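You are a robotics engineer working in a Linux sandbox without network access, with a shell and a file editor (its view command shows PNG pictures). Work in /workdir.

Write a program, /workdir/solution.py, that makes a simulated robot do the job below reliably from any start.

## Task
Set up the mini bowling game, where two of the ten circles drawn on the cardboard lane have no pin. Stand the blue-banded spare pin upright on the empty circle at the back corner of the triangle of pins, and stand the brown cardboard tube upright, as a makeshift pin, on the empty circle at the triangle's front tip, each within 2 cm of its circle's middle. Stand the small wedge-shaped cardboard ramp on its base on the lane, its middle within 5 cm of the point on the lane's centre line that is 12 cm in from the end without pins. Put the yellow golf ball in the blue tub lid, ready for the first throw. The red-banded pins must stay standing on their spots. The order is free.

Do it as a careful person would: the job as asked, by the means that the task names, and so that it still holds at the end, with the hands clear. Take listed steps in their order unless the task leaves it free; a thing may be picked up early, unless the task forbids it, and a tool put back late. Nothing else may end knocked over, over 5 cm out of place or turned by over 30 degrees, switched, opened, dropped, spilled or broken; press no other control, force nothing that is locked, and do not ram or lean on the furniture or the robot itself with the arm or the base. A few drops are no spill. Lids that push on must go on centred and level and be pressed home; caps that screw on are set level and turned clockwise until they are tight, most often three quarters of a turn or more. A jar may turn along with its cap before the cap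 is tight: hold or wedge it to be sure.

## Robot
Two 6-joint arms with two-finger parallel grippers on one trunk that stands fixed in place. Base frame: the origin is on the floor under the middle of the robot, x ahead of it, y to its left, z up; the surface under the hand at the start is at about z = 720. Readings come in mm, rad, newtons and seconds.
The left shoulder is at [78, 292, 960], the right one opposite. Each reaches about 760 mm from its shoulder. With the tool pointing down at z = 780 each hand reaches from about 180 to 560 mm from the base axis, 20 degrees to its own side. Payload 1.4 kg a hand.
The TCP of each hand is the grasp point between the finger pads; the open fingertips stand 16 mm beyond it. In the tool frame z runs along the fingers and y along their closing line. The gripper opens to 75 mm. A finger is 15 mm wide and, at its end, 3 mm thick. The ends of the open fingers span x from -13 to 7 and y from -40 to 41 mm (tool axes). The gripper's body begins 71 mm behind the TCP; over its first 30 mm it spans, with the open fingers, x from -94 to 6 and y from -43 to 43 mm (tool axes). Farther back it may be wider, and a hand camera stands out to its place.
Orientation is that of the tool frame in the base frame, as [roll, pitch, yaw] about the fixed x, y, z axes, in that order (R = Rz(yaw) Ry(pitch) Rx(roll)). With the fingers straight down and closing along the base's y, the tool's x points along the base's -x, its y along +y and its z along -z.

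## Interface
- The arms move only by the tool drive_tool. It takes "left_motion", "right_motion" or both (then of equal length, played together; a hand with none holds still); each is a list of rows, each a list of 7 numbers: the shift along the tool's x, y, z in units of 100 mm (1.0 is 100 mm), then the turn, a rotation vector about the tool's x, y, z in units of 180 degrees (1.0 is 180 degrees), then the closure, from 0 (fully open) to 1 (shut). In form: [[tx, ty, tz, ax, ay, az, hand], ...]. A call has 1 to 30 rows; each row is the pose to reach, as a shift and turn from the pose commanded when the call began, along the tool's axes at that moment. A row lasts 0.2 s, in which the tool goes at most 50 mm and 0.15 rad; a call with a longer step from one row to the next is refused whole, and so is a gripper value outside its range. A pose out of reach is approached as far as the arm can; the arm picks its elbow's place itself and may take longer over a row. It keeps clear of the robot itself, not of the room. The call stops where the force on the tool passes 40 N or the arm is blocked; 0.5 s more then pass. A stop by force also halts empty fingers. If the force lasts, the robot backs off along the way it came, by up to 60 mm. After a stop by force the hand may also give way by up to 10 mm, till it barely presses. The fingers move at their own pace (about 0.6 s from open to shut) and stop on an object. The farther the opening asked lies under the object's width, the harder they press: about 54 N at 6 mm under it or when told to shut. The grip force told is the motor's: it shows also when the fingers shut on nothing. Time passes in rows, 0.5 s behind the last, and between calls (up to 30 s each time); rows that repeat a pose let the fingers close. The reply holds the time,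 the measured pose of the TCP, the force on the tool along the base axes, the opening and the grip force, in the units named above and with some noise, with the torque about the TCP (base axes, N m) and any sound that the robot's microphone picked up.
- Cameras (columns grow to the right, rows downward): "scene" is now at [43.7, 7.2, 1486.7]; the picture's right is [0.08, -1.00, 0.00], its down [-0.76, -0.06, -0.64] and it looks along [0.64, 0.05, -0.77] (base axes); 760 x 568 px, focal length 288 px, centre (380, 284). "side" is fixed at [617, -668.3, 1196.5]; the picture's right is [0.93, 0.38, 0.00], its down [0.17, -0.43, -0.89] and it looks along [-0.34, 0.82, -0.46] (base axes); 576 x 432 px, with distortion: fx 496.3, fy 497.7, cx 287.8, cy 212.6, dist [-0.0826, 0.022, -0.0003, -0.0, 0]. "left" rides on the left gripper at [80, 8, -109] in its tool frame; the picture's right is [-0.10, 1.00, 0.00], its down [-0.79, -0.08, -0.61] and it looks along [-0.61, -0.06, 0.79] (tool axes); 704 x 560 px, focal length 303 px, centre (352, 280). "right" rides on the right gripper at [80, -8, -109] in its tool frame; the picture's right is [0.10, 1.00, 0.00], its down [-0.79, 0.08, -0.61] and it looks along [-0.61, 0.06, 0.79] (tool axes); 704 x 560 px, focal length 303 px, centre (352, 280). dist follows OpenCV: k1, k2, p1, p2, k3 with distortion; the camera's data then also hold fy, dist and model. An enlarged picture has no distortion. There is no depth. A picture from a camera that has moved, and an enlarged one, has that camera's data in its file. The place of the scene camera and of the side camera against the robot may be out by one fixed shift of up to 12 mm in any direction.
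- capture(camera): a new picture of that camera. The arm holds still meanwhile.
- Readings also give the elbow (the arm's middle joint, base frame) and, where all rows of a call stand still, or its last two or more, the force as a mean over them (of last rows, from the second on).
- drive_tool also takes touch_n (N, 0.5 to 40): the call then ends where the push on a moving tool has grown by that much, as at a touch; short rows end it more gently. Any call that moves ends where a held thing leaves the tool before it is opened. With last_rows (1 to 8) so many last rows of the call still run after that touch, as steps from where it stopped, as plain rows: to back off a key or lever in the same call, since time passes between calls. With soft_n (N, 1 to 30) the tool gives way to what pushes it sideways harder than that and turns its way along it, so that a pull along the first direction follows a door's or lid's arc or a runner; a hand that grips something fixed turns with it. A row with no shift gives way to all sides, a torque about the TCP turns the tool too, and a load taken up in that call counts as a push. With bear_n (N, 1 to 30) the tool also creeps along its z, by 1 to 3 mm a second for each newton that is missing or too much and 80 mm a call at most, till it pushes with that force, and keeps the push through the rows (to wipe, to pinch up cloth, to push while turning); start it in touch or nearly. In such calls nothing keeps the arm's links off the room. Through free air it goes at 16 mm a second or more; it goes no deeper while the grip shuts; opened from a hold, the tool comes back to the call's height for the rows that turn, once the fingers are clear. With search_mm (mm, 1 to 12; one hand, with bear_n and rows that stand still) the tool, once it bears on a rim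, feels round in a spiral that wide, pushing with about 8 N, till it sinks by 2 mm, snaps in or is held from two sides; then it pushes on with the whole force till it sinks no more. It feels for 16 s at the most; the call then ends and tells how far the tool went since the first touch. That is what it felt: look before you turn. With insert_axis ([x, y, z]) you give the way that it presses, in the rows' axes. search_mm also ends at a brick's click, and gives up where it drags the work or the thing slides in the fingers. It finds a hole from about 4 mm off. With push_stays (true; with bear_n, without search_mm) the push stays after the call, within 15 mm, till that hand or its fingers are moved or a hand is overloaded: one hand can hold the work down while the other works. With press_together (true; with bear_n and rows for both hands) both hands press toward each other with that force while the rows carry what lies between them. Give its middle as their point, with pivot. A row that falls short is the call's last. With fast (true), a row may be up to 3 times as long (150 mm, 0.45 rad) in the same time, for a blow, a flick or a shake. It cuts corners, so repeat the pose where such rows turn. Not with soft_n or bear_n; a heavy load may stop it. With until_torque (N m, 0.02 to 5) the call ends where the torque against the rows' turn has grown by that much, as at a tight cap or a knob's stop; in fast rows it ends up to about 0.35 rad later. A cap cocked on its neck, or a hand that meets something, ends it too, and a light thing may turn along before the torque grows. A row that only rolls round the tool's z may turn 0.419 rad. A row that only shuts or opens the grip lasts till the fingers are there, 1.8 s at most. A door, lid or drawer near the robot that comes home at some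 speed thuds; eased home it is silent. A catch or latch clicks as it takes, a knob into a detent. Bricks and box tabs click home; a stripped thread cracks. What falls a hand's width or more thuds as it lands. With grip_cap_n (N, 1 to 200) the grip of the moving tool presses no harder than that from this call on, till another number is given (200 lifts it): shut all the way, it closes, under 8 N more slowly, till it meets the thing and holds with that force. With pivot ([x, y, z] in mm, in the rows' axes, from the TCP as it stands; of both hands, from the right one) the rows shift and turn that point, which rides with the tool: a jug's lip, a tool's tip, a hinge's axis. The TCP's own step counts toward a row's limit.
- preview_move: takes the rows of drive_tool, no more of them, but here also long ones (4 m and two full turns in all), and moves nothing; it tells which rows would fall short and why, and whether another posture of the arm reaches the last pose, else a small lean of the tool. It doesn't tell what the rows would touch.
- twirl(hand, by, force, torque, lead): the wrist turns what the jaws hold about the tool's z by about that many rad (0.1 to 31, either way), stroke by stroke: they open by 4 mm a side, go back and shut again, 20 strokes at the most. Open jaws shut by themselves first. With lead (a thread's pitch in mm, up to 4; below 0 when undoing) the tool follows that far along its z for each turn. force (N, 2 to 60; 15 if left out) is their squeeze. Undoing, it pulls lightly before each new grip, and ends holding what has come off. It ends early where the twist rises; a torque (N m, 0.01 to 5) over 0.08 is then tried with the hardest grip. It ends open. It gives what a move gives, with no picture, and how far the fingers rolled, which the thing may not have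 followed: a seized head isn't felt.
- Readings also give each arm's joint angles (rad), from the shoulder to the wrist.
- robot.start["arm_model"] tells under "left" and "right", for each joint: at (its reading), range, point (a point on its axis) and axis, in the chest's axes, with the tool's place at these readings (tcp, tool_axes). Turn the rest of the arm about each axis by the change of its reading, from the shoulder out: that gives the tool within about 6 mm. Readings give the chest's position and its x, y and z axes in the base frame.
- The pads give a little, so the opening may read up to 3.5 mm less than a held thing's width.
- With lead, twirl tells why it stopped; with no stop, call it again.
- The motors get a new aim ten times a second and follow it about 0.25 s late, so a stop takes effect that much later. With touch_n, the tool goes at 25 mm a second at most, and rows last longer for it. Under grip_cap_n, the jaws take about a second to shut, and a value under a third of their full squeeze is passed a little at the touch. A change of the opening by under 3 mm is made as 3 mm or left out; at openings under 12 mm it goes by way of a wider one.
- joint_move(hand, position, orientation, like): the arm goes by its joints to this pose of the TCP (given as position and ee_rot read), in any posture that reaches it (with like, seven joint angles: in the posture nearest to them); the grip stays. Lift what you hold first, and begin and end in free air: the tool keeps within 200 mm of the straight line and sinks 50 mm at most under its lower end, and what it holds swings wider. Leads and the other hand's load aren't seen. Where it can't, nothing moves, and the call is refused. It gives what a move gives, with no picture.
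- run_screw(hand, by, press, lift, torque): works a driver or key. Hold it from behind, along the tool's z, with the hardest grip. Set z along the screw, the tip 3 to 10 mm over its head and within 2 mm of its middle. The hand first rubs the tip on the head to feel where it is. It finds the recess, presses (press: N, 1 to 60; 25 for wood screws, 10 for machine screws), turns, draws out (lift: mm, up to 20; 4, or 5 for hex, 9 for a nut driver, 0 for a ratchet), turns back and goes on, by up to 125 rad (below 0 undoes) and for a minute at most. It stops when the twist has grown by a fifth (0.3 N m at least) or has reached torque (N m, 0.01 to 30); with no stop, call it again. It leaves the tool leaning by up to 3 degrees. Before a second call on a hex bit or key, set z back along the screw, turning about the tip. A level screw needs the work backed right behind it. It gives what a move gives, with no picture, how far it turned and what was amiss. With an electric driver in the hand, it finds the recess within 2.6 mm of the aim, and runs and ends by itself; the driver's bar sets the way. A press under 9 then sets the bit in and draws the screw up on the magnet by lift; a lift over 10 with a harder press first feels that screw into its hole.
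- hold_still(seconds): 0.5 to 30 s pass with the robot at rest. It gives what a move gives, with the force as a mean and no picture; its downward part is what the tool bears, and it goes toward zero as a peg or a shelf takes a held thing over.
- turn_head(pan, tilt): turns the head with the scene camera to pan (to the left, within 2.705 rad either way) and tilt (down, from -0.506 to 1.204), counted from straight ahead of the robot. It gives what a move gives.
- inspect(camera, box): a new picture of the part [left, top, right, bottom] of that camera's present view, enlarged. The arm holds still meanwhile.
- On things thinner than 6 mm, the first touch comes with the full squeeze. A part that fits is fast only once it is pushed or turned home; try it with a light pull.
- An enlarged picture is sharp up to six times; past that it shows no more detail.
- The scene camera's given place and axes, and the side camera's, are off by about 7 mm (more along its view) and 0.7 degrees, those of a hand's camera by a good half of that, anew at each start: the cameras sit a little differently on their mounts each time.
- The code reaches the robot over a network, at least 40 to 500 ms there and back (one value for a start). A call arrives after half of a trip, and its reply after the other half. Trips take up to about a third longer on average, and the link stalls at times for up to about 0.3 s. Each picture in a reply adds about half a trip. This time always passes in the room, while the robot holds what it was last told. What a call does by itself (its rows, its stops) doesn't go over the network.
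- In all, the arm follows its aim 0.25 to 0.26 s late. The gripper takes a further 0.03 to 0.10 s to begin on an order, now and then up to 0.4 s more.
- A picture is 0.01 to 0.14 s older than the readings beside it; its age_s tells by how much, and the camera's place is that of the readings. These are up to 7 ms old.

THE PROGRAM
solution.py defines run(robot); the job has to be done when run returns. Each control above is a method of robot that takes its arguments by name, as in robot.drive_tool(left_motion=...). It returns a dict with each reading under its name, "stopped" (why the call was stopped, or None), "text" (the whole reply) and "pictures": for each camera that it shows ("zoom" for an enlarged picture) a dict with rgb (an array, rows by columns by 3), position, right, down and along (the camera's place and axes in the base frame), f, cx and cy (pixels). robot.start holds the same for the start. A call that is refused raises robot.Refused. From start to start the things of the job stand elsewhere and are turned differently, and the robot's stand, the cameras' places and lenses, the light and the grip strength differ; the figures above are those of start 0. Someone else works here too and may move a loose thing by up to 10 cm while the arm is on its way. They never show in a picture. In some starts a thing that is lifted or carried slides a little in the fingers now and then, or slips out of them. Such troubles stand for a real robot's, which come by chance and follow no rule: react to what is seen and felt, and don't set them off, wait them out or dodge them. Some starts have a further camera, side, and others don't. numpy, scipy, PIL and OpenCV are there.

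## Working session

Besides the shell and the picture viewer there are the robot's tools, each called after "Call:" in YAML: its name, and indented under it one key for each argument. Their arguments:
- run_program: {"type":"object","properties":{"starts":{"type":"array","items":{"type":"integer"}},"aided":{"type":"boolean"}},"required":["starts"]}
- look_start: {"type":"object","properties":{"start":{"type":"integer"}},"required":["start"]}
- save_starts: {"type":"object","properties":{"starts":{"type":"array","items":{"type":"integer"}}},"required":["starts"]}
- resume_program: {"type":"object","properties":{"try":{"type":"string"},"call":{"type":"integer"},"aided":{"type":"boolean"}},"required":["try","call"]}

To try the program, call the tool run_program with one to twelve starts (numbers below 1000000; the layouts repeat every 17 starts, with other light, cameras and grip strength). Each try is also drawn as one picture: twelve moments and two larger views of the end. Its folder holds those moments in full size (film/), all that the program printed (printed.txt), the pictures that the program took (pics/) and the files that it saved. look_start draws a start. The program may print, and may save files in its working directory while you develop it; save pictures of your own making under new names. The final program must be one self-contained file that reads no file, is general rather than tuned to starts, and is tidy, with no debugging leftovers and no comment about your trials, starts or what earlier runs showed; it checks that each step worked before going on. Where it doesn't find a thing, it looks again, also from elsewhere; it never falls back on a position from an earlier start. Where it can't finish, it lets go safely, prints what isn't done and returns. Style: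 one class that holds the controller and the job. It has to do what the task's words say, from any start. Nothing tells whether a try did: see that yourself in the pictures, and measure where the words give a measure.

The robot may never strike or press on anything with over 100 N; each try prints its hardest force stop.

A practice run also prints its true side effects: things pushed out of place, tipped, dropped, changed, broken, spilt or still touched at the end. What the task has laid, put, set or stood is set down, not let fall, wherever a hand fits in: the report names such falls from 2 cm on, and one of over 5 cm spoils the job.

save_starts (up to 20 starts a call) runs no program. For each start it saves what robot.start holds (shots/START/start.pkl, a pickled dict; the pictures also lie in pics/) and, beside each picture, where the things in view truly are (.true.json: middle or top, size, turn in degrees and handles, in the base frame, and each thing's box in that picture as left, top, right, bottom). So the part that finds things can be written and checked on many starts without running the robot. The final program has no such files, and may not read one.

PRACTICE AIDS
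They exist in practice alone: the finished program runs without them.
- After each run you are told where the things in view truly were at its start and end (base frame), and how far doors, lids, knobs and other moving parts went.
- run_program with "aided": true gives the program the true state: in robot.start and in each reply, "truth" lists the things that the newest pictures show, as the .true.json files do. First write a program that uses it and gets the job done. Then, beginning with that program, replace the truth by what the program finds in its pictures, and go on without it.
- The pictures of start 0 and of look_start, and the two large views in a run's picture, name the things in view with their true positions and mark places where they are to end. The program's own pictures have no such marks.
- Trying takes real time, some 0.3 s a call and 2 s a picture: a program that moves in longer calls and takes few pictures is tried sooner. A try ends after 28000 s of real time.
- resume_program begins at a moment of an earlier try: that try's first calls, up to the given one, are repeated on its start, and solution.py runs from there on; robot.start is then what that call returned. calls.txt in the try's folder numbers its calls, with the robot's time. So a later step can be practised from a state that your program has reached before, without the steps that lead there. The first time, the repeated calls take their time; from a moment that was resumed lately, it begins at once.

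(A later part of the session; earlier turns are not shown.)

```bash
cd /workdir && cat src/b_vision.py
```

```text
# ---------------------------------------------------------------- vision

def camera_pose(picture):
    axes = np.c_[picture["right"], picture["down"], picture["along"]]
    return pose(picture["position"], nearest_rotation(axes))


def stitched(tiles):
    """Enlarged pictures from one camera, blended into one picture."""
    focal = min(tile["f"] for tile in tiles)
    corners = np.array([[(np.array(corner) - (tile["cx"], tile["cy"])) * focal / tile["f"]
                         for corner in ((0, 0), tile["rgb"].shape[1::-1])] for tile in tiles])
    origin = corners[:, 0].min(0)
    size = tuple((corners[:, 1].max(0) - origin).astype(int))
    total = 0
    for tile, corner in zip(tiles, corners[:, 0]):
        weight = np.outer(*[np.bartlett(n + 2)[1:-1] for n in tile["rgb"].shape[:2]])
        layers = np.dstack([tile["rgb"] * weight[..., None], weight]).astype(np.float32)
        scale = focal / tile["f"]
        total += cv2.warpAffine(layers, np.c_[scale * np.eye(2), corner - origin + (scale - 1) / 2], size)
    return {**tiles[0], "rgb": total[..., :3] / np.maximum(total[..., 3:], 1e-9),
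            "f": focal, "cx": -origin[0], "cy": -origin[1]}


def make_view(picture, frame):
    """A picture as brightness and two white-balanced colour channels, with its camera."""
    rgb = np.log(cv2.GaussianBlur(np.asarray(picture["rgb"], np.float32), (0, 0), 0.8) + 12)
    red, green, blue = rgb.transpose(2, 0, 1)
    image = np.dstack([rgb.mean(2), red - blue, green - (red + blue) / 2])
    lit = image[::3, ::3][image[::3, ::3, 0] > np.median(image[..., 0]) - 0.3][:, 1:]
    grey = np.zeros(2)
    for radius in (0.3, 0.15):
        near = lit[norm(lit - grey, axis=1) < radius]
        grey = np.median(near, axis=0) if len(near) else grey
    image[..., 1:] -= grey
    brightness, warmth, greenness = image.transpose(2, 0, 1)
    cool_stripe = cv2.morphologyEx(warmth.copy(), cv2.MORPH_BLACKHAT, np.ones((11, 11))) > 0.09
    yellow = (warmth > 0.25) & (greenness > 0.27 * warmth + 0.02)
    colours = [(warmth > 0.14) & ~yellow, yellow,
               (warmth < -0.08) | cool_stripe & (warmth < 0.12), warmth > 0.1,
               (np.abs(warmth - 0.08) < 0.25) & (brightness > np.median(brightness) - 1)]
    image[..., 1:] *= 1.5
    grain = np.median(norm(image[2::4, ::4] - image[:-2:4, ::4], axis=2)) / 2
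    return Record(image=image, colours=np.array(colours), grain=max(0.008, 2 * grain), gaps=None,
                  pose=frame, focal=picture["f"], centre=np.array([picture["cx"], picture["cy"]]),
                  free=np.ones(image.shape[:2], bool))


def project(view, points):
    """Pixels and depths of points."""
    local = (points - view.pose[:3, 3]) @ view.pose[:3, :3]
    depth = np.maximum(local[..., 2], 1e-3)
    return view.centre + view.focal * local[..., :2] / depth[..., None], depth


def lookup(view, points):
    """Rows and columns of points in the picture, and whether they can be seen there."""
    pixels, depth = project(view, points)
    inner = np.clip(pixels, 3, np.array(view.free.shape[::-1]) - 4)
    columns, rows = np.moveaxis(inner.astype(int), -1, 0)
    return rows, columns, (inner == pixels).all(-1) & (depth > 20) & view.free[rows, columns]


def mask_blocks(view, frame, blocks):
    """Leaves out the part of the picture that these convex blocks cover."""
    covered = np.zeros(view.free.shape, np.uint8)
    for block in blocks:
        pixels = project(view, placed(frame, np.vstack(block)))[0]
        cv2.fillConvexPoly(covered, cv2.convexHull(np.clip(pixels, -5e3, 5e3).astype(np.int32)), 1)
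    view.free &= cv2.dilate(covered, np.ones((9, 9), np.uint8)) == 0


def in_sight(view, points, things):
    seen = np.flatnonzero(lookup(view, points)[2])
    for thing in things:
        back = inv(thing.pose)
        eye = placed(back, view.pose[:3, 3])
        seen = seen[~hidden_by(thing.shape, eye, placed(back, points[seen]))]
    return seen


def visible_edges(view, things, others=()):
    """For each thing, the rows of its outline that neither the things nor the others hide."""
    rows = [outline(t.shape, placed(inv(t.pose), view.pose[:3, 3])) for t in things]
    points = np.vstack([placed(t.pose, r[:, :3]) for t, r in zip(things, rows)])
    seen = np.zeros(len(points), bool)
    seen[in_sight(view, points, [*things, *others])] = True
    return [r[s] for r, s in zip(rows, np.split(seen, np.cumsum([len(r) for r in rows])))]


def trace(view, things, edges):
    """Where the edges lie in the picture, and how they move there when their points move."""
    rows = np.vstack([(e.reshape(-1, 3, 3) @ t.pose[:3, :3].T + [t.pose[:3, 3], 0 * Z, 0 * Z])
                      for t, e in zip(things, edges)])
    points = rows[:, 0]
    pixels, depth = project(view, points)
    along, darker = (project(view, points + rows[:, i])[0] - pixels for i in (1, 2))
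    normal = unit(along[:, ::-1] * (-1, 1))
    outward = (normal * (pixels - view.centre)).sum(1) / view.focal
    owner, scale = np.repeat(np.arange(len(things)), [len(e) for e in edges]), view.focal / depth
    return Record(points=points, pixels=pixels, normal=normal, owner=owner,
                  blur=scale * np.array([thing.shape.blur for thing in things])[owner],
                  pull=np.c_[normal, -outward] * scale[:, None] @ view.pose[:3, :3].T,
                  darker=np.sign((darker * normal).sum(1)),
                  length=np.minimum(norm(along, axis=1), 4))


def nearest_edges(view, traced, reach):
    """Offsets (pixels) to the likeliest edge across each traced point, and its strength (0 to 1)."""
    span = int(min(2.5 * reach.max(), 45)) + 3
    offsets = np.arange(-span, span + 1)
    across = traced.pixels[:, None] - 0.5 + traced.normal[:, None] * offsets[:, None]
    along = traced.normal[:, None, ::-1] * (1, -1)
    profile = sum(cv2.remap(view.image, (across + along * side).astype(np.float32), None,
                            cv2.INTER_LINEAR, borderMode=cv2.BORDER_REPLICATE)
                  for side in (-1.5, 0, 1.5)) / 3
    change = (profile[:, 2:] - profile[:, :-2]) / 2
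    slope = norm(change, axis=2) * (change[..., 0] * traced.darker[:, None] <= 0)
    before, at, after, offsets = slope[:, :-2], slope[:, 1:-1], slope[:, 2:], offsets[2:-2]
    strength = np.clip((at - view.grain) / 0.04, 0, 1) * (at > before) * (at >= after)
    merit = strength * np.exp(-0.5 * (offsets / reach[:, None]) ** 2)
    best = np.arange(len(at)), merit.argmax(1)
    bend = np.minimum(before[best] - 2 * at[best] + after[best], -1e-6)
    fine = np.clip((before[best] - after[best]) / bend / 2, -0.5, 0.5)
    return offsets[best[1]] + fine, strength[best]


def fit(view, things, movers, others=(), start=np.zeros(6)):
    """Moves the camera or the things until the outlines lie on the picture's edges.

    Each mover is (members that move as one, pivot, covariance of their twist); a member is a thing
    or the view.  The first mover sets out from the twist `start`; its covariance is returned.
    """
    prior = block_diag(*[mover[2] for mover in movers])
    information = total_information = inv(prior)
    total = np.r_[start, np.zeros(len(prior) - 6)]
    for member in movers[0][0]:
        member.pose = motion(start, movers[0][1]) @ member.pose
    for stage, slack in enumerate((1, 0.8, 0.6, 0.4, 0.3, 0.2, 0.1, 0, 0)):
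        if stage in (0, 4):
            edges = visible_edges(view, things, others)
        traced = trace(view, things, edges)
        if not len(traced.points):
            break
        jacobian = []
        for (members, pivot, _), twist in zip(movers, total.reshape(-1, 6)):
            moved = np.array([any(t is m for m in members) for t in things])[traced.owner]
            sign = moved - 1.0 * any(m is view for m in members)
            lever = traced.points - pivot - twist[:3]
            jacobian.append(sign[:, None] * np.c_[traced.pull, np.cross(lever, traced.pull)])
        jacobian = np.hstack(jacobian)
        doubt = np.sqrt(((jacobian @ prior) * jacobian).sum(1))
        reach = np.hypot(1.2 + 0.4 * traced.blur, slack * np.minimum(doubt, 10))
        offset, strength = nearest_edges(view, traced, reach)
        step = np.zeros(len(prior))
        for _ in range(4):
            miss = (offset - jacobian @ step) / (0.7 * reach)
            weight = strength * traced.length / (12 * reach ** 2 * (1 + miss ** 2) ** 2)
            total_information = information + jacobian.T @ (jacobian * weight[:, None])
            step = np.linalg.solve(total_information,
                                   jacobian.T @ (weight * offset) - information @ total)
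        for (members, pivot, _), twist, change in zip(movers, total.reshape(-1, 6),
                                                      step.reshape(-1, 6)):
            for member in members:
                member.pose = motion(change, pivot + twist[:3]) @ member.pose
        total += step
    return inv(total_information)[:6, :6]


def agreement(view, things, others=()):
    """For each thing: the share of its outline that the picture bears out, and its length (px)."""
    traced = trace(view, things, visible_edges(view, things, others))
    if not len(traced.points):
        return np.zeros(len(things)), np.zeros(len(things))
    reach = 1.2 + traced.blur
    offset, strength = nearest_edges(view, traced, reach)
    borne_out = np.minimum(3 * strength, 1) * (np.abs(offset) < reach)
    length = np.bincount(traced.owner, traced.length, len(things))
    share = np.bincount(traced.owner, traced.length * borne_out, len(things)) / (length + 1e-6)
    for i, thing in enumerate(things):
        rest = [t for t in (*things, *others) if t is not thing]
        share[i] *= colour_matches(view, thing, rest).get(thing.shape.colour, 1)
    return share, length


def visible_skin(view, thing, others=(), count=40):
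    """Some visible points of each of a thing's colours, by colour."""
    patches = {}
    for colour in np.unique(thing.shape.skin[:, 3]).astype(int):
        points = sample(skin_of(thing)[thing.shape.skin[:, 3] == colour], 4 * count)
        points = points[in_sight(view, points, [thing, *others])][:count]
        if len(points) > 4:
            patches[colour] = points
    return patches


def colour_matches(view, thing, others):
    """How well (0 to 1) each of a thing's visible colours is found where it should be."""
    return {colour: min(view.colours[(colour, *lookup(view, points)[:2])].mean() / 0.6, 1)
            for colour, points in visible_skin(view, thing, others).items()}


def sample(rows, count):
    return rows[np.random.default_rng(0).permutation(len(rows))[:count]]


def gap_maps(view):
    """Distances (px) to the nearest pixel of each colour, then to an edge of each direction."""
    if view.gaps is None:
        right, down = (cv2.Sobel(view.image, cv2.CV_32F, *order) / 8 for order in ((1, 0), (0, 1)))
        tensor = ((right + 1j * down) ** 2).sum(2)
        slope = np.sqrt(np.abs(tensor)).astype(np.float32)
        crest = (slope > 2 * view.grain) & (slope > 0.7 * cv2.dilate(slope, np.ones((3, 3))))
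        facing = [np.cos(np.angle(tensor) - 2 * np.pi * k / DIRECTIONS) > 0.75
                  for k in range(DIRECTIONS)]
        view.gaps = np.array([cv2.distanceTransform((~layer).astype(np.uint8), cv2.DIST_L2, 3)
                              for layer in [*view.colours, *(crest & f for f in facing)]])
    return view.gaps


def closeness(view, points, layers, motions, tolerance):
    """For each motion, how near the moved points come to what their layers of gap_maps() mark."""
    if not len(points):
        return np.ones(len(motions))
    rows, columns, seen = lookup(view, placed_each(motions, points))
    near = np.exp(-0.5 * (np.minimum(gap_maps(view)[layers, rows, columns], 99) / tolerance) ** 2)
    return np.where(seen, near, 0.35).mean(1)


def rough_match(view, things, motions, tolerance, others=()):
    """For each motion of the things, a coarse measure of how they would fit the picture."""
    traced = trace(view, things, visible_edges(view, things, others))
    chosen = sample(np.arange(len(traced.points)), 120 * min(len(things), 3))
    angle = np.arctan2(*traced.normal[chosen].T[::-1])
    layers = len(view.colours) + np.round(angle / np.pi * DIRECTIONS).astype(int) % DIRECTIONS
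    skin = np.vstack([np.zeros((0, 4))] + [np.insert(points, 3, colour, axis=1) for thing in things
                      for colour, points in visible_skin(view, thing, others, 15).items()])
    return (closeness(view, traced.points[chosen], layers, motions, tolerance)
            * closeness(view, skin[:, :3], skin[:, 3].astype(int), motions, tolerance))


def leaders(scores, keys, count):
    """Indices of the best scores whose keys lie more than 1 apart."""
    scores, chosen = np.array(scores, float), []
    while len(chosen) < count and len(scores) and scores.max() > 0:
        chosen.append(scores.argmax())
        scores[norm(keys - keys[chosen[-1]], axis=1) <= 1] = 0
    return chosen


def lock(view, things, movers, others=(), enough=0.82):
    """As fit(), but it also tries the first mover's likeliest twists and keeps the best result.

    Returns the share of all the outlines that the picture bears out, and the covariance.
    """
    def starts():
        yield np.zeros(6)
        restore(before)
        group, pivot, doubt = movers[0]
        twists = np.random.default_rng(0).multivariate_normal(np.zeros(6), 2 * doubt, 4000)
        motions = np.array([motion(twist, pivot) for twist in twists])
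        if any(member is view for member in group):
            motions = inv(motions)
        scores = rough_match(view, things, motions, 5, others)
        yield from twists[leaders(scores, twists / np.sqrt(np.diag(doubt)) / 1.5, 5)]

    def restore(poses):
        for member, frame in zip(members, poses):
            member.pose = frame

    members = [member for mover in movers for member in mover[0]]
    before = [member.pose for member in members]
    best = -1, None, before
    for start in starts():
        restore(before)
        covariance = fit(view, things, movers, others, start)
        shares, lengths = agreement(view, things, others)
        share = shares @ lengths / max(lengths.sum(), 50)
        if share > best[0]:
            best = share, covariance, [member.pose for member in members]
        if share > enough:
            break
    restore(best[2])
    return best[:2]


def search(view, kind, poses, places, others=()):
    """The best (agreement, thing) over resting poses at places, clear of the other things."""
    places = places[lookup(view, places + 20 * Z)[2]]
    if not len(places):
        return 0, None
    shifts = np.tile(np.eye(4), (len(places), 1, 1))
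    shifts[:, :3, 3] = places
    tolerance = (9 if kind == "lane" else 5) * view.focal / np.median(project(view, places)[1])
    tiles = np.floor(places[:, :2] / 200) @ (1, 100)
    centre = places[norm(places - places.mean(0), axis=1).argmin()]
    frames, scores = [], []
    for rest in poses:
        coloured = np.ones(len(places), bool)
        for colour, points in visible_skin(view, body(kind, shifted(rest, centre)), count=24).items():
            coloured[coloured] = closeness(view, points - centre, colour, shifts[coloured],
                                           tolerance) > (0.85 if kind == "lane" else 0.7)
        for tile in np.unique(tiles[coloured]):
            group = shifts[coloured & (tiles == tile)]
            middle = group[len(group) // 2]
            score = rough_match(view, [body(kind, middle @ rest)], group @ inv(middle), tolerance)
            for i in np.argsort(-score)[:5]:
                frames.append(group[i] @ rest)
                scores.append(score[i])
    best = 0, None
    if frames:
        keys = np.array([placed(frame, [60 * X, 60 * Z]).ravel() for frame in frames]) / 25
        for i in leaders(scores, keys, 8):
            trial = body(kind, frames[i])
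            if not any(overlap(trial, other) for other in others):
                sway = spread((6, 6, 3 if kind != "lane" else 12), (0, 0, 4))
                fit(view, [trial], [([trial], centre_of(trial), sway)], others)
                (share,), (length,) = agreement(view, [trial], others)
                share *= min(1.5 * min(colour_matches(view, trial, others).values(), default=0), 1)
                if share > best[0] and length > max(60, 0.45 * agreement(view, [trial])[1][0]):
                    best = share, trial
    return best


def overlap(thing, other):
    """Whether two things stand on much the same place."""
    if {thing.kind, other.kind} & {"lane", "lid"}:
        return False
    return norm((centre_of(thing) - centre_of(other))[:2]) < 22
```

```bash
cd /workdir && cat src/c_arm.py src/d_plan.py
```

```text
# ---------------------------------------------------------------- arms
# The true tool pose is taken as base twist, joint offsets and tool twist around the read joints.
# A Kalman filter learns these 18 errors from the hand camera's pictures.

JOINTS = [0, 1, 3, 4, 5, 6]
ELBOW = 2
LEAST_BEND = 0.58
PLAY = np.radians([0.15, 0.55, 0.6, 0.45, 0.18, 0.25])
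BASE_PIVOT = np.array([450, 100, TABLE])


def make_arm(name, start):
    model = start["arm_model"][name]
    chest = pose(start["chest position"], nearest_rotation(np.transpose(start["chest axes"])))
    points = placed(chest, np.array(model["point"])[JOINTS])
    axes = unit(np.array(model["axis"])[JOINTS] @ chest[:3, :3].T)
    screws = np.zeros((6, 4, 4))
    screws[:, :3, :3] = np.cross(np.eye(3), axes[:, None])
    screws[:, :3, 3] = np.cross(points, axes)
    limits = np.array(model["range"])[JOINTS] + (0.04, -0.04)
    limits[ELBOW, 0] = 0.3
    joints = np.array(start[name + "_joint angles"])[JOINTS]
    arm = Record(
        name=name, side=1 if name == "left" else -1, points=points, axes=axes, screws=screws,
        limits=limits, rest=np.array(model["at"])[JOINTS],
        tool=chest @ pose(model["tcp"], nearest_rotation(np.transpose(model["tool_axes"]))),
        joints=joints, command=joints, sag=np.zeros(6), play=PLAY, width=start[name + "_width"],
        closure=0.0, errors=np.zeros(18), travel=0.0, calibrated=False, located=False, held=None,
        doubt=block_diag(spread(12, 0.8), np.radians(1.0) ** 2 * np.eye(6), spread(4, 2.5)))
    arm.mount = inv(forward(arm, joints)[0]) @ camera_pose(start["pictures"][name])
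    return arm


def forward(arm, joints):
    """The tool pose and the Jacobian for joint angles, or for a stack of them."""
    frame, points, axes = np.eye(4), [], []
    for i, screw in enumerate(arm.screws):
        angle = (joints - arm.rest)[..., i, None, None]
        frame = frame @ (np.eye(4) + np.sin(angle) * screw + (1 - np.cos(angle)) * screw @ screw)
        points.append(frame[..., :3, :] @ np.r_[arm.points[i], 1])
        axes.append(frame[..., :3, :3] @ arm.axes[i])
    frame, points, axes = frame @ arm.tool, np.stack(points, -2), np.stack(axes, -2)
    levers = frame[..., None, :3, 3] - points
    return frame, np.concatenate([np.cross(axes, levers), axes], -1).swapaxes(-1, -2)


def error_parts(arm):
    base, offsets, tip = arm.errors.reshape(3, 6)
    return motion(base, BASE_PIVOT), offsets, motion(tip, np.zeros(3))


def tool_pose(arm, joints=None):
    """Where the tool truly is on the map, as far as is known."""
    base, offsets, tip = error_parts(arm)
    return base @ forward(arm, (arm.joints if joints is None else joints) + offsets)[0] @ tip


def ride_along(arm):
    if arm.held:
        arm.held.pose = tool_pose(arm) @ arm.held.grip


def sensitivity(arm):
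    """How the tool's twist depends on the arm's errors."""
    tool = tool_pose(arm)
    base = np.eye(6)
    base[:3, 3:] = np.cross(np.eye(3), tool[:3, 3] - BASE_PIVOT).T
    return np.c_[base, forward(arm, arm.joints)[1], block_diag(tool[:3, :3], tool[:3, :3])]


def tool_doubt(arm):
    """The covariance of the tool's twist, which has grown with the way travelled."""
    arm.doubt[12:, 12:] += spread(0.7, 0.2) + spread(3, 0.8) * min(arm.travel / 300, 1.5)
    arm.travel = 0.0
    return sensitivity(arm) @ arm.doubt @ sensitivity(arm).T


def learn(arm, seen, covariance):
    """Takes in the tool pose that a picture gave, starting from tool_doubt()."""
    slope = sensitivity(arm)
    prior = slope @ arm.doubt @ slope.T
    gain = arm.doubt @ slope.T @ inv(prior)
    for _ in range(3):
        arm.errors = arm.errors + gain @ twist_between(tool_pose(arm), seen)
    arm.doubt = arm.doubt - gain @ (prior - covariance) @ gain.T


def solve(arm, targets, seeds):
    """Joint angles for a stack of true tool poses, and which of these are reached."""
    base, offsets, tip = error_parts(arm)
    targets = inv(base) @ np.asarray(targets) @ inv(tip)
    joints = np.broadcast_to(seeds, (len(targets), 6))
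    for _ in range(40):
        frames, jacobians = forward(arm, joints + offsets)
        gap = targets[:, :3] - frames[:, :3]
        miss = norm(gap[..., 3], axis=1) + 100 * norm(gap[..., :3], axis=(1, 2))
        if miss.max() < 0.05:
            break
        swing = np.cross(frames[:, :3, :3], targets[:, :3, :3], axis=1).sum(2) / 2
        jacobians[:, 3:] *= 200
        turned = jacobians.swapaxes(1, 2)
        step = np.linalg.solve(turned @ jacobians + 50 * np.eye(6),
                               turned @ np.c_[gap[..., 3], 200 * swing][..., None])[..., 0]
        step /= np.maximum(np.abs(step).max(1, keepdims=True) / 0.35, 1)
        joints = np.clip(joints + step, *arm.limits.T)
    return joints, miss < 0.5


def solve_anywhere(arm, targets):
    """As solve(), in the usual elbow-up posture."""
    seeds = np.tile([0, 0.3, 1.6, 1.0, np.pi / 2, 0], (len(targets), 1))
    toward = np.asarray(targets)[:, :2, 3] - arm.points[0, :2]
    rest = arm.tool[:2, 3] - arm.points[0, :2]
    seeds[:, 0] = arm.rest[0] + arm.axes[0, 2] * np.radians(bearing(toward.T) - bearing(rest))
    return solve(arm, targets, seeds)


def strain(arm, joints):
    """A penalty for postures near the joints' limits or with the arm stretched."""
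    room = np.minimum(joints - arm.limits[:, 0], arm.limits[:, 1] - joints).min(-1)
    bend = joints[..., ELBOW]
    penalty = 40 * np.maximum(0.15 - room, 0) + 10 * np.maximum(0.95 - bend, 0)
    return np.where(bend > LEAST_BEND, penalty, np.inf)


def swing(start, end):
    return norm(twist_between(start, end)[3:])


def distance(start, end):
    """How far apart two tool poses are: mm, or the like for a turn."""
    return max(norm(end[:3, 3] - start[:3, 3]), 300 * swing(start, end))


def straight(start, end, step):
    """Poses from one pose (left out) to another."""
    count = max(1, int(np.ceil(distance(start, end) / step)))
    twist = twist_between(start, end)
    return np.array([twisted(start, twist * (i + 1) / count) for i in range(count)])


def joint_path(arm, joints, poses):
    """Joint angles that lead on smoothly from `joints` through the poses, or None."""
    path = [joints]
    for part in np.array_split(poses, len(poses) // 4 + 1):
        solved, reached = solve(arm, part, path[-1])
        if not reached.all():
            return None
        path += list(solved)
    return np.array(path[1:]) if np.abs(np.diff(path, axis=0)).max() < 0.5 else None


def commands(arm, path):
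    """Joint commands for a path, each leading its joint by the friction's play.

    A stretched arm is moved slowly, since its hand dips when its joints turn fast.
    Also returns the direction in which each joint last moves.
    """
    place, lead, way = arm.joints, arm.command - arm.joints, np.zeros(6)
    rows = [arm.command]
    for joints in path:
        moving = np.abs(joints - place) > 0.0015
        way = np.where(moving, np.sign(joints - place), way)
        place = np.where(moving, joints, place)
        lead = np.where(moving, arm.sag + way * arm.play, lead)
        ends = np.array([rows[-1], place + lead])
        pace = 0.03 + 0.2 * max(place[ELBOW] - 0.75, 0)
        count = max(distance(*forward(arm, ends)[0]) / 38, np.ptp(ends, axis=0).max() / pace)
        rows += list(np.linspace(*ends, int(count) + 2)[1:])
    return np.array(rows[1:] + rows[-1:]), way


def learn_friction(arm, way):
    """Adjusts the leads by where the joints came to rest after moving in these directions."""
    surprise = np.abs(way) * (arm.command - arm.joints - arm.sag - way * arm.play)
    arm.sag = np.clip(arm.sag + 0.5 * surprise, -0.016, 0.016)
    arm.play = np.clip(arm.play + 0.15 * way * surprise, 0.3 * PLAY, 1.8 * PLAY)


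def drive_rows(arm, joint_commands):
    """The rows of drive_tool for joint commands."""
    frames = inv(forward(arm, arm.command)[0]) @ forward(arm, joint_commands)[0]
    return [[*(frame[:3, 3] / 100).tolist(), *(rotation_vector(frame[:3, :3]) / np.pi).tolist(),
             arm.closure] for frame in frames]


# ---------------------------------------------------------------- planning

# Where each thing is gripped (in its own frame), how wide it is there, and how hard (N).
HOLDS = {
    "ramp": Record(point=(-72, 0, 66), width=57, force=12),
    "tube": Record(point=(0, 0, 88), width=42.6, force=7),
    "pin": Record(point=(0, 0, 78), width=18.6, force=18),
    "ball": Record(point=(0, 0, BALL_RADIUS), width=42.6, force=18),
}
TILTS = (-35, -22, 0, 15, 25, 32, 38, 44)
ABOVE_ALL = TABLE + 140
ROOM_BEHIND_LANE = 110
LEAST_GAP = 5
RELEASE = 13


def make_room(lane, things):
    points = np.vstack([skin_of(thing) for thing in things])
    return Record(tree=cKDTree(points[points[:, 2] > TABLE + 8], balanced_tree=False), lane=lane.pose)


def clearance(room, frames, points):
    """For each pose, the least gap (up to 24) between the points that it carries and the room."""
    moved = placed_each(frames, points)
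    low, high = np.transpose(BEAM)
    gaps = 245 + ROOM_BEHIND_LANE - (moved - room.lane[:3, 3]) @ room.lane[:3, 0]
    near = moved[..., 0] < high[0] + 40
    gaps[near] = np.minimum(gaps[near], 0.6 * norm(moved[near] - np.clip(moved[near], low, high), axis=1))
    near = moved[..., 2] < ABOVE_ALL - 10
    gaps[near] = np.minimum(gaps[near], room.tree.query(moved[near], distance_upper_bound=24)[0])
    return np.minimum(gaps.min(1), 24)


def lowest(frames, points):
    return placed_each(frames, points)[..., 2].min(1)


def hand_clearance(room, frames, opening):
    points = hand_points(round(opening))
    return np.minimum(clearance(room, frames, points), 3 * (lowest(frames, points) - TABLE - 2))


def load_points(kind, grip):
    """Points on a held thing, in the tool frame."""
    shape = SHAPES[kind]
    return placed(grip, shape.edges[:, :3] if kind == "ramp" else shape.skin[:, :3])


def opening_for(kind):
    return min(HOLDS[kind].width + 22, 75)


def above(frame, opening):
    """The pose straight over this one in which the whole hand is higher than the things."""
    return shifted(frame, Z * max(ABOVE_ALL - lowest(frame[None], hand_points(round(opening)))[0], 0))


def grasps(thing):
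    """Yields (pose of the thing, tool poses that would hold it alike)."""
    lying = lean(thing.pose) > 45
    frames = [thing.pose]
    if lying and thing.kind == "tube":
        frames.append(thing.pose @ pose(Z * thing.shape.profile[-1, 1], turn(Y, 180)))
    pad = pose((1, 0, -8) if lying else (3, 0, -3))
    for frame, tilt in product(frames, TILTS):
        if lying or thing.kind == "ramp":
            heading = bearing(frame[:, 2 if lying else 0])
            groups = [[heading], [heading + 180]]
        else:
            groups = [range(0, 360, 10)]
        point = placed(frame, HOLDS[thing.kind].point)
        for headings in groups:
            yield frame, np.array([hand_pose(point, heading, tilt) @ pad for heading in headings])


def rated(arm, room, frames, opening, load=None):
    """A merit for each tool pose (minus infinity if unusable), and its joint angles."""
    joints, reached = solve_anywhere(arm, frames)
    gaps = np.zeros(len(frames))
    if reached.any():
        gaps[reached] = hand_clearance(room, frames[reached], opening)
        if load is not None:
            gaps[reached] = np.minimum(gaps[reached], clearance(room, frames[reached], load) + 4)
    merit = (np.minimum(gaps, 14) + 0.25 * gaps - strain(arm, joints)
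             - 1.5 * np.abs(joints[:, 4] - np.pi / 2) - 0.7 * np.abs(joints[:, 5])
             - 4 * (1 + frames[:, 2, 2]))
    return np.where(gaps > LEAST_GAP, merit, -np.inf), joints


def goal(support, place, approach=(0, 0, 0), penalty=0.0):
    """A place on a support, in its frame; the thing comes down `approach` beside it."""
    return Record(support=support, place=np.array(place), approach=np.array(approach),
                  penalty=penalty)


def release_pose(release, grip):
    """The tool pose that stands a thing, held with this grip, on its goal."""
    support = release.goal.support.pose
    return pose(placed(support, release.goal.place), release.axes) @ inv(grip)


def releases(arm, room, kind, grip, goals, leans=(0,), count=4):
    """The best few ways to stand a thing, held with this grip, on one of the goals."""
    options = []
    for target, yaw, slant in product(goals, range(0, 360, 10), leans):
        axes = turn(Z, bearing(target.support.pose[:, 0]) + yaw) @ turn(grip[1, :3], slant)
        askew = min(yaw % 180, -yaw % 180) if kind == "ramp" else 0
        options.append(Record(goal=target, axes=axes,
                              merit=-target.penalty - abs(slant) - 0.1 * askew))
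    frames = np.array([release_pose(option, grip) for option in options])
    merits = rated(arm, room, frames, HOLDS[kind].width + RELEASE, load_points(kind, grip))[0]
    for option, merit in zip(options, merits):
        option.merit += merit
    return sorted((o for o in options if o.merit > -np.inf), key=lambda o: -o.merit)[:count]


def carry_route(arm, room, kind, grip, joints, release):
    """A low and clear way from a posture to over the goal: its two corners and merit, or None."""
    start, end = tool_pose(arm, joints), release_pose(release, grip)
    beside = shifted(end, release.goal.support.pose[:3, :3] @ release.goal.approach)
    load = load_points(kind, grip)

    def gaps(frames):
        return np.minimum(hand_clearance(room, frames, HOLDS[kind].width),
                          clearance(room, frames, load))

    best = None
    for height in range(20, 150, 8):
        if best and best.merit > 18 - 0.2 * height:
            break
        corners = [shifted(frame, Z * max(TABLE + height - lowest(frame[None], load)[0], 0))
                   for frame in (start, beside)]
        across = straight(*corners, 10)
        gap = min(gaps(across).min(), lowest(across, load).min() - TABLE, 18)
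        if gap > LEAST_GAP + 3 and (best is None or gap - 0.2 * height > best.merit):
            frames = np.vstack([straight(start, corners[0], 15), across, straight(corners[1], end, 15)])
            path = joint_path(arm, joints, frames) if gaps(frames).min() > 3 else None
            if path is not None:
                merit = gap - 0.2 * height - strain(arm, path).max() / 2
                if merit > (best.merit if best else -np.inf):
                    best = Record(corners=corners, merit=merit)
    return best


def plans(arms, room, thing, goals):
    """Yields ways to move a thing to one of the goals, the best first."""
    opening, options = opening_for(thing.kind), []
    own = make_room(Record(pose=room.lane), [thing])
    housing = hand_points(75)[hand_points(75)[:, 2] < -55]
    for arm, (frame, tools) in product(arms, grasps(thing)):
        merits, joints = rated(arm, room, tools, opening)
        merits[clearance(own, tools, housing) < LEAST_GAP] = -np.inf
        best = [i for i in np.argsort(-merits)[:4] if merits[i] > -np.inf]
        if best:
            grip = inv(tools[best[0]]) @ frame
            for i, release in product(best, releases(arm, room, thing.kind, grip, goals)):
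                merit = merits[i] + release.merit - swing(tools[i], release_pose(release, grip))
                options.append(Record(arm=arm, frame=frame, grasp=tools[i], joints=joints[i],
                                      grip=grip, release=release, merit=merit))
    options.sort(key=lambda option: -option.merit)
    for first in range(0, min(len(options), 64), 8):
        batch = [plan for plan in options[first:first + 8] if has_route(room, thing.kind, plan)]
        yield from sorted(batch, key=lambda plan: -plan.merit - plan.route.merit)


def has_route(room, kind, plan):
    """Adds to a plan the hand's way down to the grasp and the way to the goal, if they are clear."""
    shaft = straight(plan.grasp, above(plan.grasp, 75), 12)
    plan.shaft = joint_path(plan.arm, plan.joints, shaft)
    if (plan.shaft is None or np.isinf(strain(plan.arm, plan.shaft)).any()
            or hand_clearance(room, shaft, opening_for(kind)).min() < LEAST_GAP):
        return False
    plan.route = carry_route(plan.arm, room, kind, plan.grip, plan.joints, plan.release)
    return plan.route is not None
```

```bash
cd /workdir && cat src/e_job.py
```

```text
# ---------------------------------------------------------------- the job

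STEPS = {
    "ramp": "standing the ramp on the head of the lane",
    "tube": "standing the tube on the front circle",
    "pin": "standing the spare pin on the corner circle",
    "ball": "putting the yellow ball in the lid",
}
LOOSE = ("ramp", "tube", "lid", "ball", "pin", "white ball")
FOUND = 0.6
ATTEMPTS = 6


class BowlingSetup:
    """Maps the table, moves one thing, and maps it again, until all is in place.

    A step that goes wrong raises RuntimeError; the hand then lets go safely and withdraws.
    """

    def __init__(self, robot):
        self.robot, self.troubles = robot, (RuntimeError, robot.Refused)
        self.arms = [make_arm(name, robot.start) for name in ("left", "right")]
        self.lane = self.corner = None
        self.red_pins, self.fallen_pins = [], 0
        self.things = {}
        self.trusted = set(LOOSE)

    def run(self):
        attempts, mishaps, undone = dict.fromkeys(STEPS, 0), 0, list(STEPS)
        while mishaps < ATTEMPTS:
            try:
                self.survey()
                undone = [kind for kind in STEPS if not self.in_place(kind)]
                left = [kind for kind in undone if attempts[kind] < ATTEMPTS]
                if not left:
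                    break
                kind = min(left, key=lambda k: attempts[k] // 3)
                plan = self.choose_plan(kind)
                attempts[kind] += 1 if plan else 3
                if plan:
                    self.attempt(kind, plan)
            except self.troubles as trouble:
                print(f"While looking over the table: {trouble}")
                mishaps += 1
                for arm in self.arms:
                    self.let_go(arm)
        for kind in undone:
            print(f"Not done: {STEPS[kind]}.")
        if self.fallen_pins:
            print(f"Not done: {self.fallen_pins} red-banded pin(s) are not seen on their spots.")
        elif not undone:
            print("The bowling game is set up.")

    def attempt(self, kind, plan):
        """The ball is kept in the hand while a lid that has been moved is looked for."""
        for _ in range(3):
            try:
                if not plan.arm.held:
                    self.pick(plan, self.things[kind])
                return self.place(plan.arm, [self.goals(kind), self.free_places()])
            except self.troubles as trouble:
                print(f"While {STEPS[kind]}: {trouble}")
            if kind != "ball" or not plan.arm.held:
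                break
            self.survey()
        self.let_go(plan.arm)

    # ---- what is wanted

    def goals(self, kind):
        """The tube and the pin stand a little off centre, away from the red pins."""
        if kind == "tube":
            return [goal(self.lane, SPOTS[FRONT_SPOT] - 8 * X, approach=-20 * X)]
        if kind == "pin":
            outward = np.sign(SPOTS[self.corner, 1]) * Y
            return [goal(self.lane, SPOTS[self.corner] + 4 * X + 2 * outward, approach=10 * X)]
        if kind == "ramp":
            return [goal(self.lane, RAMP_SPOT + side * Y, penalty=abs(side) / 4)
                    for side in (0, -14, 14, -28, 28)]
        return [goal(self.things["lid"], (x, y, LID_FLOOR), penalty=np.hypot(x, y) / 4)
                for x, y in ((0, 0), (15, 0), (-15, 0), (0, 15), (0, -15)) if "lid" in self.things]

    def free_places(self):
        """Places on the table between the lane and the robot."""
        toward_robot = -np.sign(self.lane.pose[0, 1])
        return [goal(self.lane, (along, toward_robot * out, 0), penalty=out / 100)
                for along, out in product((-160, -80, 0, 80, 160), (180, 260))]

    def in_place(self, kind):
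        thing = self.things.get(kind)
        support = self.things.get("lid") if kind == "ball" else self.lane
        if thing is None or support is None:
            return False
        spot, reach = {"ramp": (RAMP_SPOT, 42), "tube": (SPOTS[FRONT_SPOT], 17),
                       "pin": (SPOTS[self.corner], 17), "ball": (LID_FLOOR * Z, 36)}[kind]
        miss = placed(inv(support.pose), thing.pose[:3, 3]) - spot
        return norm(miss[:2]) < reach and abs(miss[2]) < 8 and lean(thing.pose) < 8

    # ---- mapping the table

    def others(self, thing=None):
        return [t for t in (self.lane, *self.red_pins, *self.things.values()) if t is not thing]

    def survey(self):
        """Brings the map up to date, with the hands out of the head camera's way."""
        for arm in self.arms:
            self.park(arm)
        held = [arm.held.kind for arm in self.arms if arm.held]
        missing = [kind for kind in LOOSE if kind not in held]
        for pan, margin in ((0.05, 0), (0.35, 120), (-0.3, 120)):
            view = self.head_view(pan, margin)
            if self.find_lane(view):
                missing = self.find_all(view, missing)
                if set(missing) <= {"white ball"}:
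                    return
        if self.lane is None:
            raise RuntimeError("the lane is not seen")
        for arm in self.arms:
            for lookout in self.lookouts(arm):
                if set(missing) <= {"white ball"}:
                    break
                self.travel(arm, lookout)
                view = self.look(arm)
                missing = self.find_all(view, missing) if view.matched else missing
            self.park(arm)

    def head_view(self, pan, margin):
        """The table as one sharp picture, pieced together from enlarged ones."""
        self.read(self.robot.turn_head(pan=pan, tilt=1.05))
        picture = self.robot.capture(camera="scene")["pictures"]["scene"]
        whole = make_view(picture, camera_pose(picture))
        area = (160, 790 + margin), (-330 - margin, 450 + margin)
        pixels = project(whole, np.vstack([rectangle(*area, TABLE + z) for z in (0, 100)]))[0]
        size = np.array(whole.free.shape[::-1])
        low, high = np.maximum(pixels.min(0), 0), np.minimum(pixels.max(0), size)
        tile = size * whole.focal / 1200
        corners = [np.linspace(a, b - t, int(np.ceil(max(b - a - t, 0) / (0.9 * t))) + 1)
                   for a, b, t in zip(low, high, tile)]
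        boxes = [[int(v) for v in (*corner, *(corner + tile))] for corner in product(*corners)]
        picture = stitched([self.robot.inspect(camera="scene", box=box)["pictures"]["zoom"]
                            for box in boxes])
        view = make_view(picture, camera_pose(picture))
        mask_blocks(view, pose(12 * X), [[rectangle(*BEAM[:2], z) for z in BEAM[2]]])
        return view

    def find_lane(self, view):
        """Sets the head camera right by the lane, which the first time fixes the map."""
        lane = self.lane or search(view, "lane", resting_poses("lane")[0], table_places(12))[1]
        if lane is None:
            return False
        lane.pose[2, 3] = TABLE
        pins = {i: body("red pin", lane.pose @ pose(SPOTS[i])) for i in range(1, len(SPOTS))}
        marks = [lane] + [pin for i, pin in pins.items() if i not in CORNER_SPOTS]
        centre = lane.pose[:3, 3]
        movers = [([view], centre, spread(8, 0.7))]
        if self.lane is None:
            movers = [([view], centre, spread((1, 1, 14), (1, 1, 0.1))),
                      ([lane, *pins.values()], centre, spread((12, 12, 0), (0, 0, 2)))]
        if lock(view, marks, movers, self.things.values())[0] < FOUND:
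            return False
        if self.lane is None:
            self.corner = min(CORNER_SPOTS, key=lambda i: agreement(view, [pins[i]], marks)[0][0])
            self.lane, self.red_pins = lane, [pin for i, pin in pins.items() if i != self.corner]
        self.fallen_pins = int((agreement(view, self.red_pins, [lane])[0] < 0.5).sum())
        return True

    def find_all(self, view, kinds):
        """Looks for things, first where they were; returns the kinds that are not found."""
        lost = [kind for kind in kinds if not self.follow_up(view, kind)]
        for kind in lost:
            self.things.pop(kind, None)
        return [kind for kind in lost if not self.find_anew(view, kind)]

    def follow_up(self, view, kind):
        if kind not in self.things:
            return False
        thing = body(kind, self.things[kind].pose)
        doubt = spread((8, 8, 2), (0, 0, 0) if "ball" in kind or kind == "lid" else (1, 1, 4))
        if lock(view, [thing], [([thing], centre_of(thing), doubt)],
                self.others(self.things[kind]))[0] < FOUND + 0.05:
            return False
        self.things[kind].pose = thing.pose
        return True

    def find_anew(self, view, kind):
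        places = table_places(6)
        inside = np.abs(placed(inv(self.lane.pose), places)[:, :2])
        regions = (places[(inside > (255, 115)).any(1)],
                   places[(inside < (240, 95)).all(1)] + LANE_FLOOR * Z)
        best = FOUND, None
        for poses, region in product(resting_poses(kind), regions):
            if best[0] < 0.8:
                best = max(best, search(view, kind, poses, region, self.others()), key=lambda r: r[0])
        if best[1] is not None:
            self.things[kind] = best[1]
        return best[1] is not None

    # ---- seeing from the hand

    def lookouts(self, arm):
        """Poses from which the hand camera overlooks the table."""
        frames = np.array([
            hand_pose((x, arm.side * y, TABLE + z), arm.side * heading, tilt)
            for x, y, z, heading, tilt in ((380, 120, 230, -25, 5), (290, 230, 170, 0, -10),
                                           (480, 180, 200, -10, 10), (290, 30, 170, -20, -10))])
        return frames[solve_anywhere(arm, frames)[1]]

    def hand_view(self, arm):
        picture = self.robot.capture(camera=arm.name)["pictures"][arm.name]
        view = make_view(picture, arm.mount)
        if not arm.calibrated:
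            fingers = Record(shape=finger_outline(arm.width), pose=np.eye(4))
            movers = [([view], arm.mount[:3, 3], spread(5, 0.5))]
            if lock(view, [fingers], movers, enough=0.92)[0] > 0.8:
                arm.mount, arm.calibrated = view.pose, True
            view.pose = arm.mount
        mask_blocks(view, np.eye(4), gripper_blocks(arm.width))
        view.pose = tool_pose(arm) @ arm.mount
        return view

    def look(self, arm, target=None):
        """Learns from a picture where the hand, its load and the target truly are.

        Returns the view, which tells whether the picture matched the map.
        """
        view, tool, riders = self.hand_view(arm), tool_pose(arm), []
        if arm.held:
            self.measure_grip(arm, view)
            riders = [arm.held]
        movers = [([view, *riders], tool[:3, 3], tool_doubt(arm))]
        if target:
            before = target.pose
            yaw = 1.5 if target.kind == "ramp" or lean(before) > 45 else 0
            movers.append(([target], centre_of(target), spread((3, 3, 0.5), (0, 0, yaw))))
        share, covariance = lock(view, self.others(arm.held), movers, riders, enough=0.75)
        view.matched = share > FOUND and arm.calibrated
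        if view.matched:
            learn(arm, view.pose @ inv(arm.mount), covariance)
        elif target:
            target.pose = before
        view.pose = tool_pose(arm) @ arm.mount
        ride_along(arm)
        return view

    def measure_grip(self, arm, view):
        """Finds how the load sits in the fingers now; it may have slid or swung."""
        held, tool = arm.held, tool_pose(arm)
        for slide, tip in ((3, 4), (10, 15)):
            held.pose = tool @ held.grip
            doubt = spread((slide, 1, slide), (0.7, tip, 0.7), tool[:3, :3])
            if held.kind == "ball":
                doubt = spread((0.1, 0.1, slide), 0)
            if lock(view, [held], [([held], tool[:3, 3], doubt)], self.others(held), 0.75)[0] > FOUND:
                held.grip = inv(tool) @ held.pose
                return
        held.pose = tool @ held.grip

    def watch(self, arm, target):
        """Looks, and makes sure that the target and the things around are where the map has them."""
        view = self.look(arm, target)
        if not view.matched:
            self.read(self.robot.hold_still(seconds=2))
            arm.travel += 450
            view = self.look(arm, target)
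        things = self.others(arm.held)
        shares, lengths = agreement(view, things, [arm.held] if arm.held else [])
        if not view.matched and lengths.sum() > 300:
            raise RuntimeError("the hand camera's picture does not match the map")
        for thing, share, length in zip(things, shares, lengths):
            if thing is target and length > 60 and share < 0.5:
                raise RuntimeError(f"the {thing.kind} is no longer where it was")
            if (length > 120 and share < 0.3 and thing.kind in self.trusted and not arm.held
                    and not self.follow_up(view, thing.kind)):
                self.trusted.remove(thing.kind)
                raise RuntimeError(f"the {thing.kind} seems to have moved")

    # ---- moving things

    def choose_plan(self, kind):
        """A way to the thing's goal or, failing that, to where it can be gripped anew."""
        if kind not in self.things or not self.goals(kind):
            return print(f"A thing that is needed for {STEPS[kind]} is not seen.")
        room = make_room(self.lane, self.others(self.things[kind]))
        for goals in (self.goals(kind), self.free_places()):
            for plan in plans(self.arms, room, self.things[kind], goals):
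                stations = [plan.grasp, *plan.route.corners, release_pose(plan.release, plan.grip)]
                if self.robot_allows(plan.arm, plan.shaft[-1], stations):
                    return plan
        return print(f"No clear way is found for {STEPS[kind]}.")

    def robot_allows(self, arm, joints, stations):
        """Whether the robot's own check finds these poses within reach and clear of itself."""
        rows = drive_rows(arm, np.vstack([joints, solve(arm, stations, joints)[0]]))
        reply = self.robot.preview_move(**{arm.name + "_motion": rows})
        return not reply.get(arm.name + " hand would fall short")

    def calibrate(self, arm):
        """Has a hand look over the table once before it first goes near anything."""
        for lookout in self.lookouts(arm):
            if not arm.located:
                self.travel(arm, lookout)
                arm.located = self.look(arm).matched
        if not arm.located:
            raise RuntimeError("the hand camera does not recognise the table")

    def pick(self, plan, thing):
        arm, hold = plan.arm, HOLDS[thing.kind]
        thing.pose = plan.frame
        grip = inv(plan.grasp) @ thing.pose
        self.calibrate(arm)
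        self.set_opening(arm, opening_for(thing.kind))
        hover = above(plan.grasp, 75)
        self.travel(arm, hover)
        self.watch(arm, thing)
        for height in (55, 20, 0):
            if height < hover[2, 3] - plan.grasp[2, 3] - 10:
                self.move(arm, shifted(thing.pose @ inv(grip), height * Z), 10, settle=2)
                self.watch(arm, thing)
        if distance(tool_pose(arm), thing.pose @ inv(grip)) > 3.5:
            self.move(arm, thing.pose @ inv(grip), 5, settle=1)
        self.set_opening(arm, 0, grip_cap_n=hold.force)
        if abs(arm.width - hold.width + 2) > 7:
            raise RuntimeError(f"the fingers closed to {arm.width:.0f} mm")
        thing.grip = inv(tool_pose(arm)) @ thing.pose
        thing.grip[1, 3] -= placed(thing.grip, hold.point)[1]
        arm.held = thing
        self.move(arm, shifted(tool_pose(arm), 15 * Z), 6)
        self.look(arm)

    def place(self, arm, goal_lists):
        """Carries the load to a goal from the first list that offers one, and sets it down."""
        thing = arm.held
        release, route = self.choose_route(arm, goal_lists)
        support = release.goal.support
        for corner in route.corners:
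            self.move(arm, corner, 14)
        clearing = lowest(tool_pose(arm)[None] @ thing.grip, thing.shape.skin[:, :3])[0] - TABLE
        approach = support.pose[:3, :3] @ release.goal.approach
        stages = [approach + Z * height for height in (65, 35, 12) if height < clearing - 5]
        for offset in (*stages, 6 * Z):
            self.watch(arm, None if support is self.lane else support)
            self.move(arm, shifted(release_pose(release, thing.grip), offset), 7, settle=2)
        for stroke in range(4):
            self.watch(arm, None)
            start, end = tool_pose(arm), release_pose(release, thing.grip)
            if stroke and start[2, 3] - end[2, 3] < 1.5:
                break
            self.move(arm, shifted(end, -1.5 * Z), 4)
            if stroke and start[2, 3] - tool_pose(arm)[2, 3] < 0.7:
                break
        self.release(arm)

    def choose_route(self, arm, goal_lists):
        thing = arm.held
        room = make_room(self.lane, self.others(thing))
        for goals in filter(None, goal_lists):
            options = releases(arm, room, thing.kind, thing.grip, goals, (0, -5, 5), 12)
            for release in sorted(options, key=lambda option: swing(
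                    tool_pose(arm), release_pose(option, thing.grip)) - option.merit):
                route = carry_route(arm, room, thing.kind, thing.grip, arm.joints, release)
                if route and self.robot_allows(arm, arm.joints,
                                               [*route.corners, release_pose(release, thing.grip)]):
                    return release, route
        raise RuntimeError("no clear way to carry it is found")

    def release(self, arm):
        width = arm.width
        if arm.held:
            width = HOLDS[arm.held.kind].width
            arm.held = None
        self.set_opening(arm, min(width + RELEASE, 75))

    def let_go(self, arm):
        """Sets a load down on the table, or else straight below, and opens the fingers."""
        if arm.held:
            try:
                self.place(arm, [self.free_places()])
            except self.troubles as trouble:
                print(f"While setting it aside: {trouble}")
        if arm.held:
            tool = tool_pose(arm)
            drop = lowest(tool[None] @ arm.held.grip, arm.held.shape.skin[:, :3])[0] - TABLE
            try:
                self.move(arm, shifted(tool, -drop * Z), 5, touch_n=8)
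            except self.troubles as trouble:
                print(f"While lowering it: {trouble}")
        if arm.closure == 1:
            self.release(arm)

    # ---- moving the arms

    def park(self, arm):
        home = hand_pose((190, arm.side * 350, TABLE + 270), 10 - 30 * arm.side, 0)
        if distance(tool_pose(arm), home) > 50:
            self.travel(arm, home)
        if arm.closure > 0 and not arm.held:
            self.set_opening(arm, 75)

    def travel(self, arm, target):
        """Takes the empty hand up over everything, and then to the target."""
        self.rise(arm)
        joints, reached = solve_anywhere(arm, [target])
        if not reached[0]:
            raise RuntimeError("a pose is out of reach")
        path = np.linspace(arm.joints, joints[0], int(np.abs(joints[0] - arm.joints).max() / 0.06) + 2)
        frames = tool_pose(arm, path)
        sag = np.maximum(ABOVE_ALL + 40 * np.sin(np.linspace(0, np.pi, len(path)))
                         - lowest(frames, hand_points(75)), 0)
        sag[-1] = 0
        self.follow(arm, solve(arm, [shifted(f, s * Z) for f, s in zip(frames, sag)], path)[0][1:])

    def rise(self, arm):
        """Draws the hand straight up, and toward the shoulder where its reach calls for that."""
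        start = tool_pose(arm)
        top = above(start, 75)
        if distance(start, top) > 10:
            free = shifted(start, Z * min(48, distance(start, top)))
            inward = unit((arm.points[0] - start[:3, 3]) * (1, 1, 0))
            ways = [np.vstack([straight(start, free, 8), straight(free, shifted(top, back * inward), 15)])
                    for back in (0, 20, 45, 100)]
            paths = [joint_path(arm, arm.joints, way) for way in ways]
            paths = [path for path in paths if path is not None]
            if paths:
                self.follow(arm, max(paths, key=lambda path: min(path[-1, ELBOW], 0.7)))

    def move(self, arm, target, step, settle=0, **options):
        """Goes straight to a true tool pose, by `step` mm a row, and corrects what is left."""
        path = joint_path(arm, arm.joints, straight(tool_pose(arm), target, step))
        if path is None:
            raise RuntimeError("a pose is out of reach")
        self.follow(arm, path, **options)
        for _ in range(settle):
            miss = twist_between(tool_pose(arm), target)
            if norm(miss[:3]) > 2.5 or norm(miss[3:]) > np.radians(0.9):
                self.follow(arm, path[-1:])

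    def follow(self, arm, path, **options):
        start = tool_pose(arm)
        rows, way = commands(arm, path)
        for first in range(0, len(rows), 30):
            self.drive(arm, rows[first:first + 30], **options)
        arm.travel += distance(start, tool_pose(arm))
        if distance(tool_pose(arm), tool_pose(arm, path[-1])) > 25:
            arm.command, arm.sag = arm.joints, np.zeros(6)
            raise RuntimeError("the arm fell short")
        learn_friction(arm, way)

    def set_opening(self, arm, opening, **options):
        arm.closure = float(1 - opening / 75)
        self.drive(arm, np.tile(arm.command, (3 if opening else 8, 1)), **options)

    def drive(self, arm, joint_commands, **options):
        rows = drive_rows(arm, joint_commands)
        reply = self.robot.drive_tool(**{arm.name + "_motion": rows}, **options)
        self.read(reply)
        arm.command = arm.joints if reply["stopped"] else joint_commands[-1]
        if arm.held and arm.width < HOLDS[arm.held.kind].width - 10:
            arm.held = None
            raise RuntimeError("it slipped out of the fingers")
        if reply["stopped"]:
            raise RuntimeError(f"the arm was stopped ({reply['stopped']})")

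    def read(self, reply):
        for arm in self.arms:
            arm.joints = np.array(reply[arm.name + "_joint angles"])[JOINTS]
            arm.width = reply[arm.name + "_width"]
            ride_along(arm)


def run(robot):
    BowlingSetup(robot).run()
```

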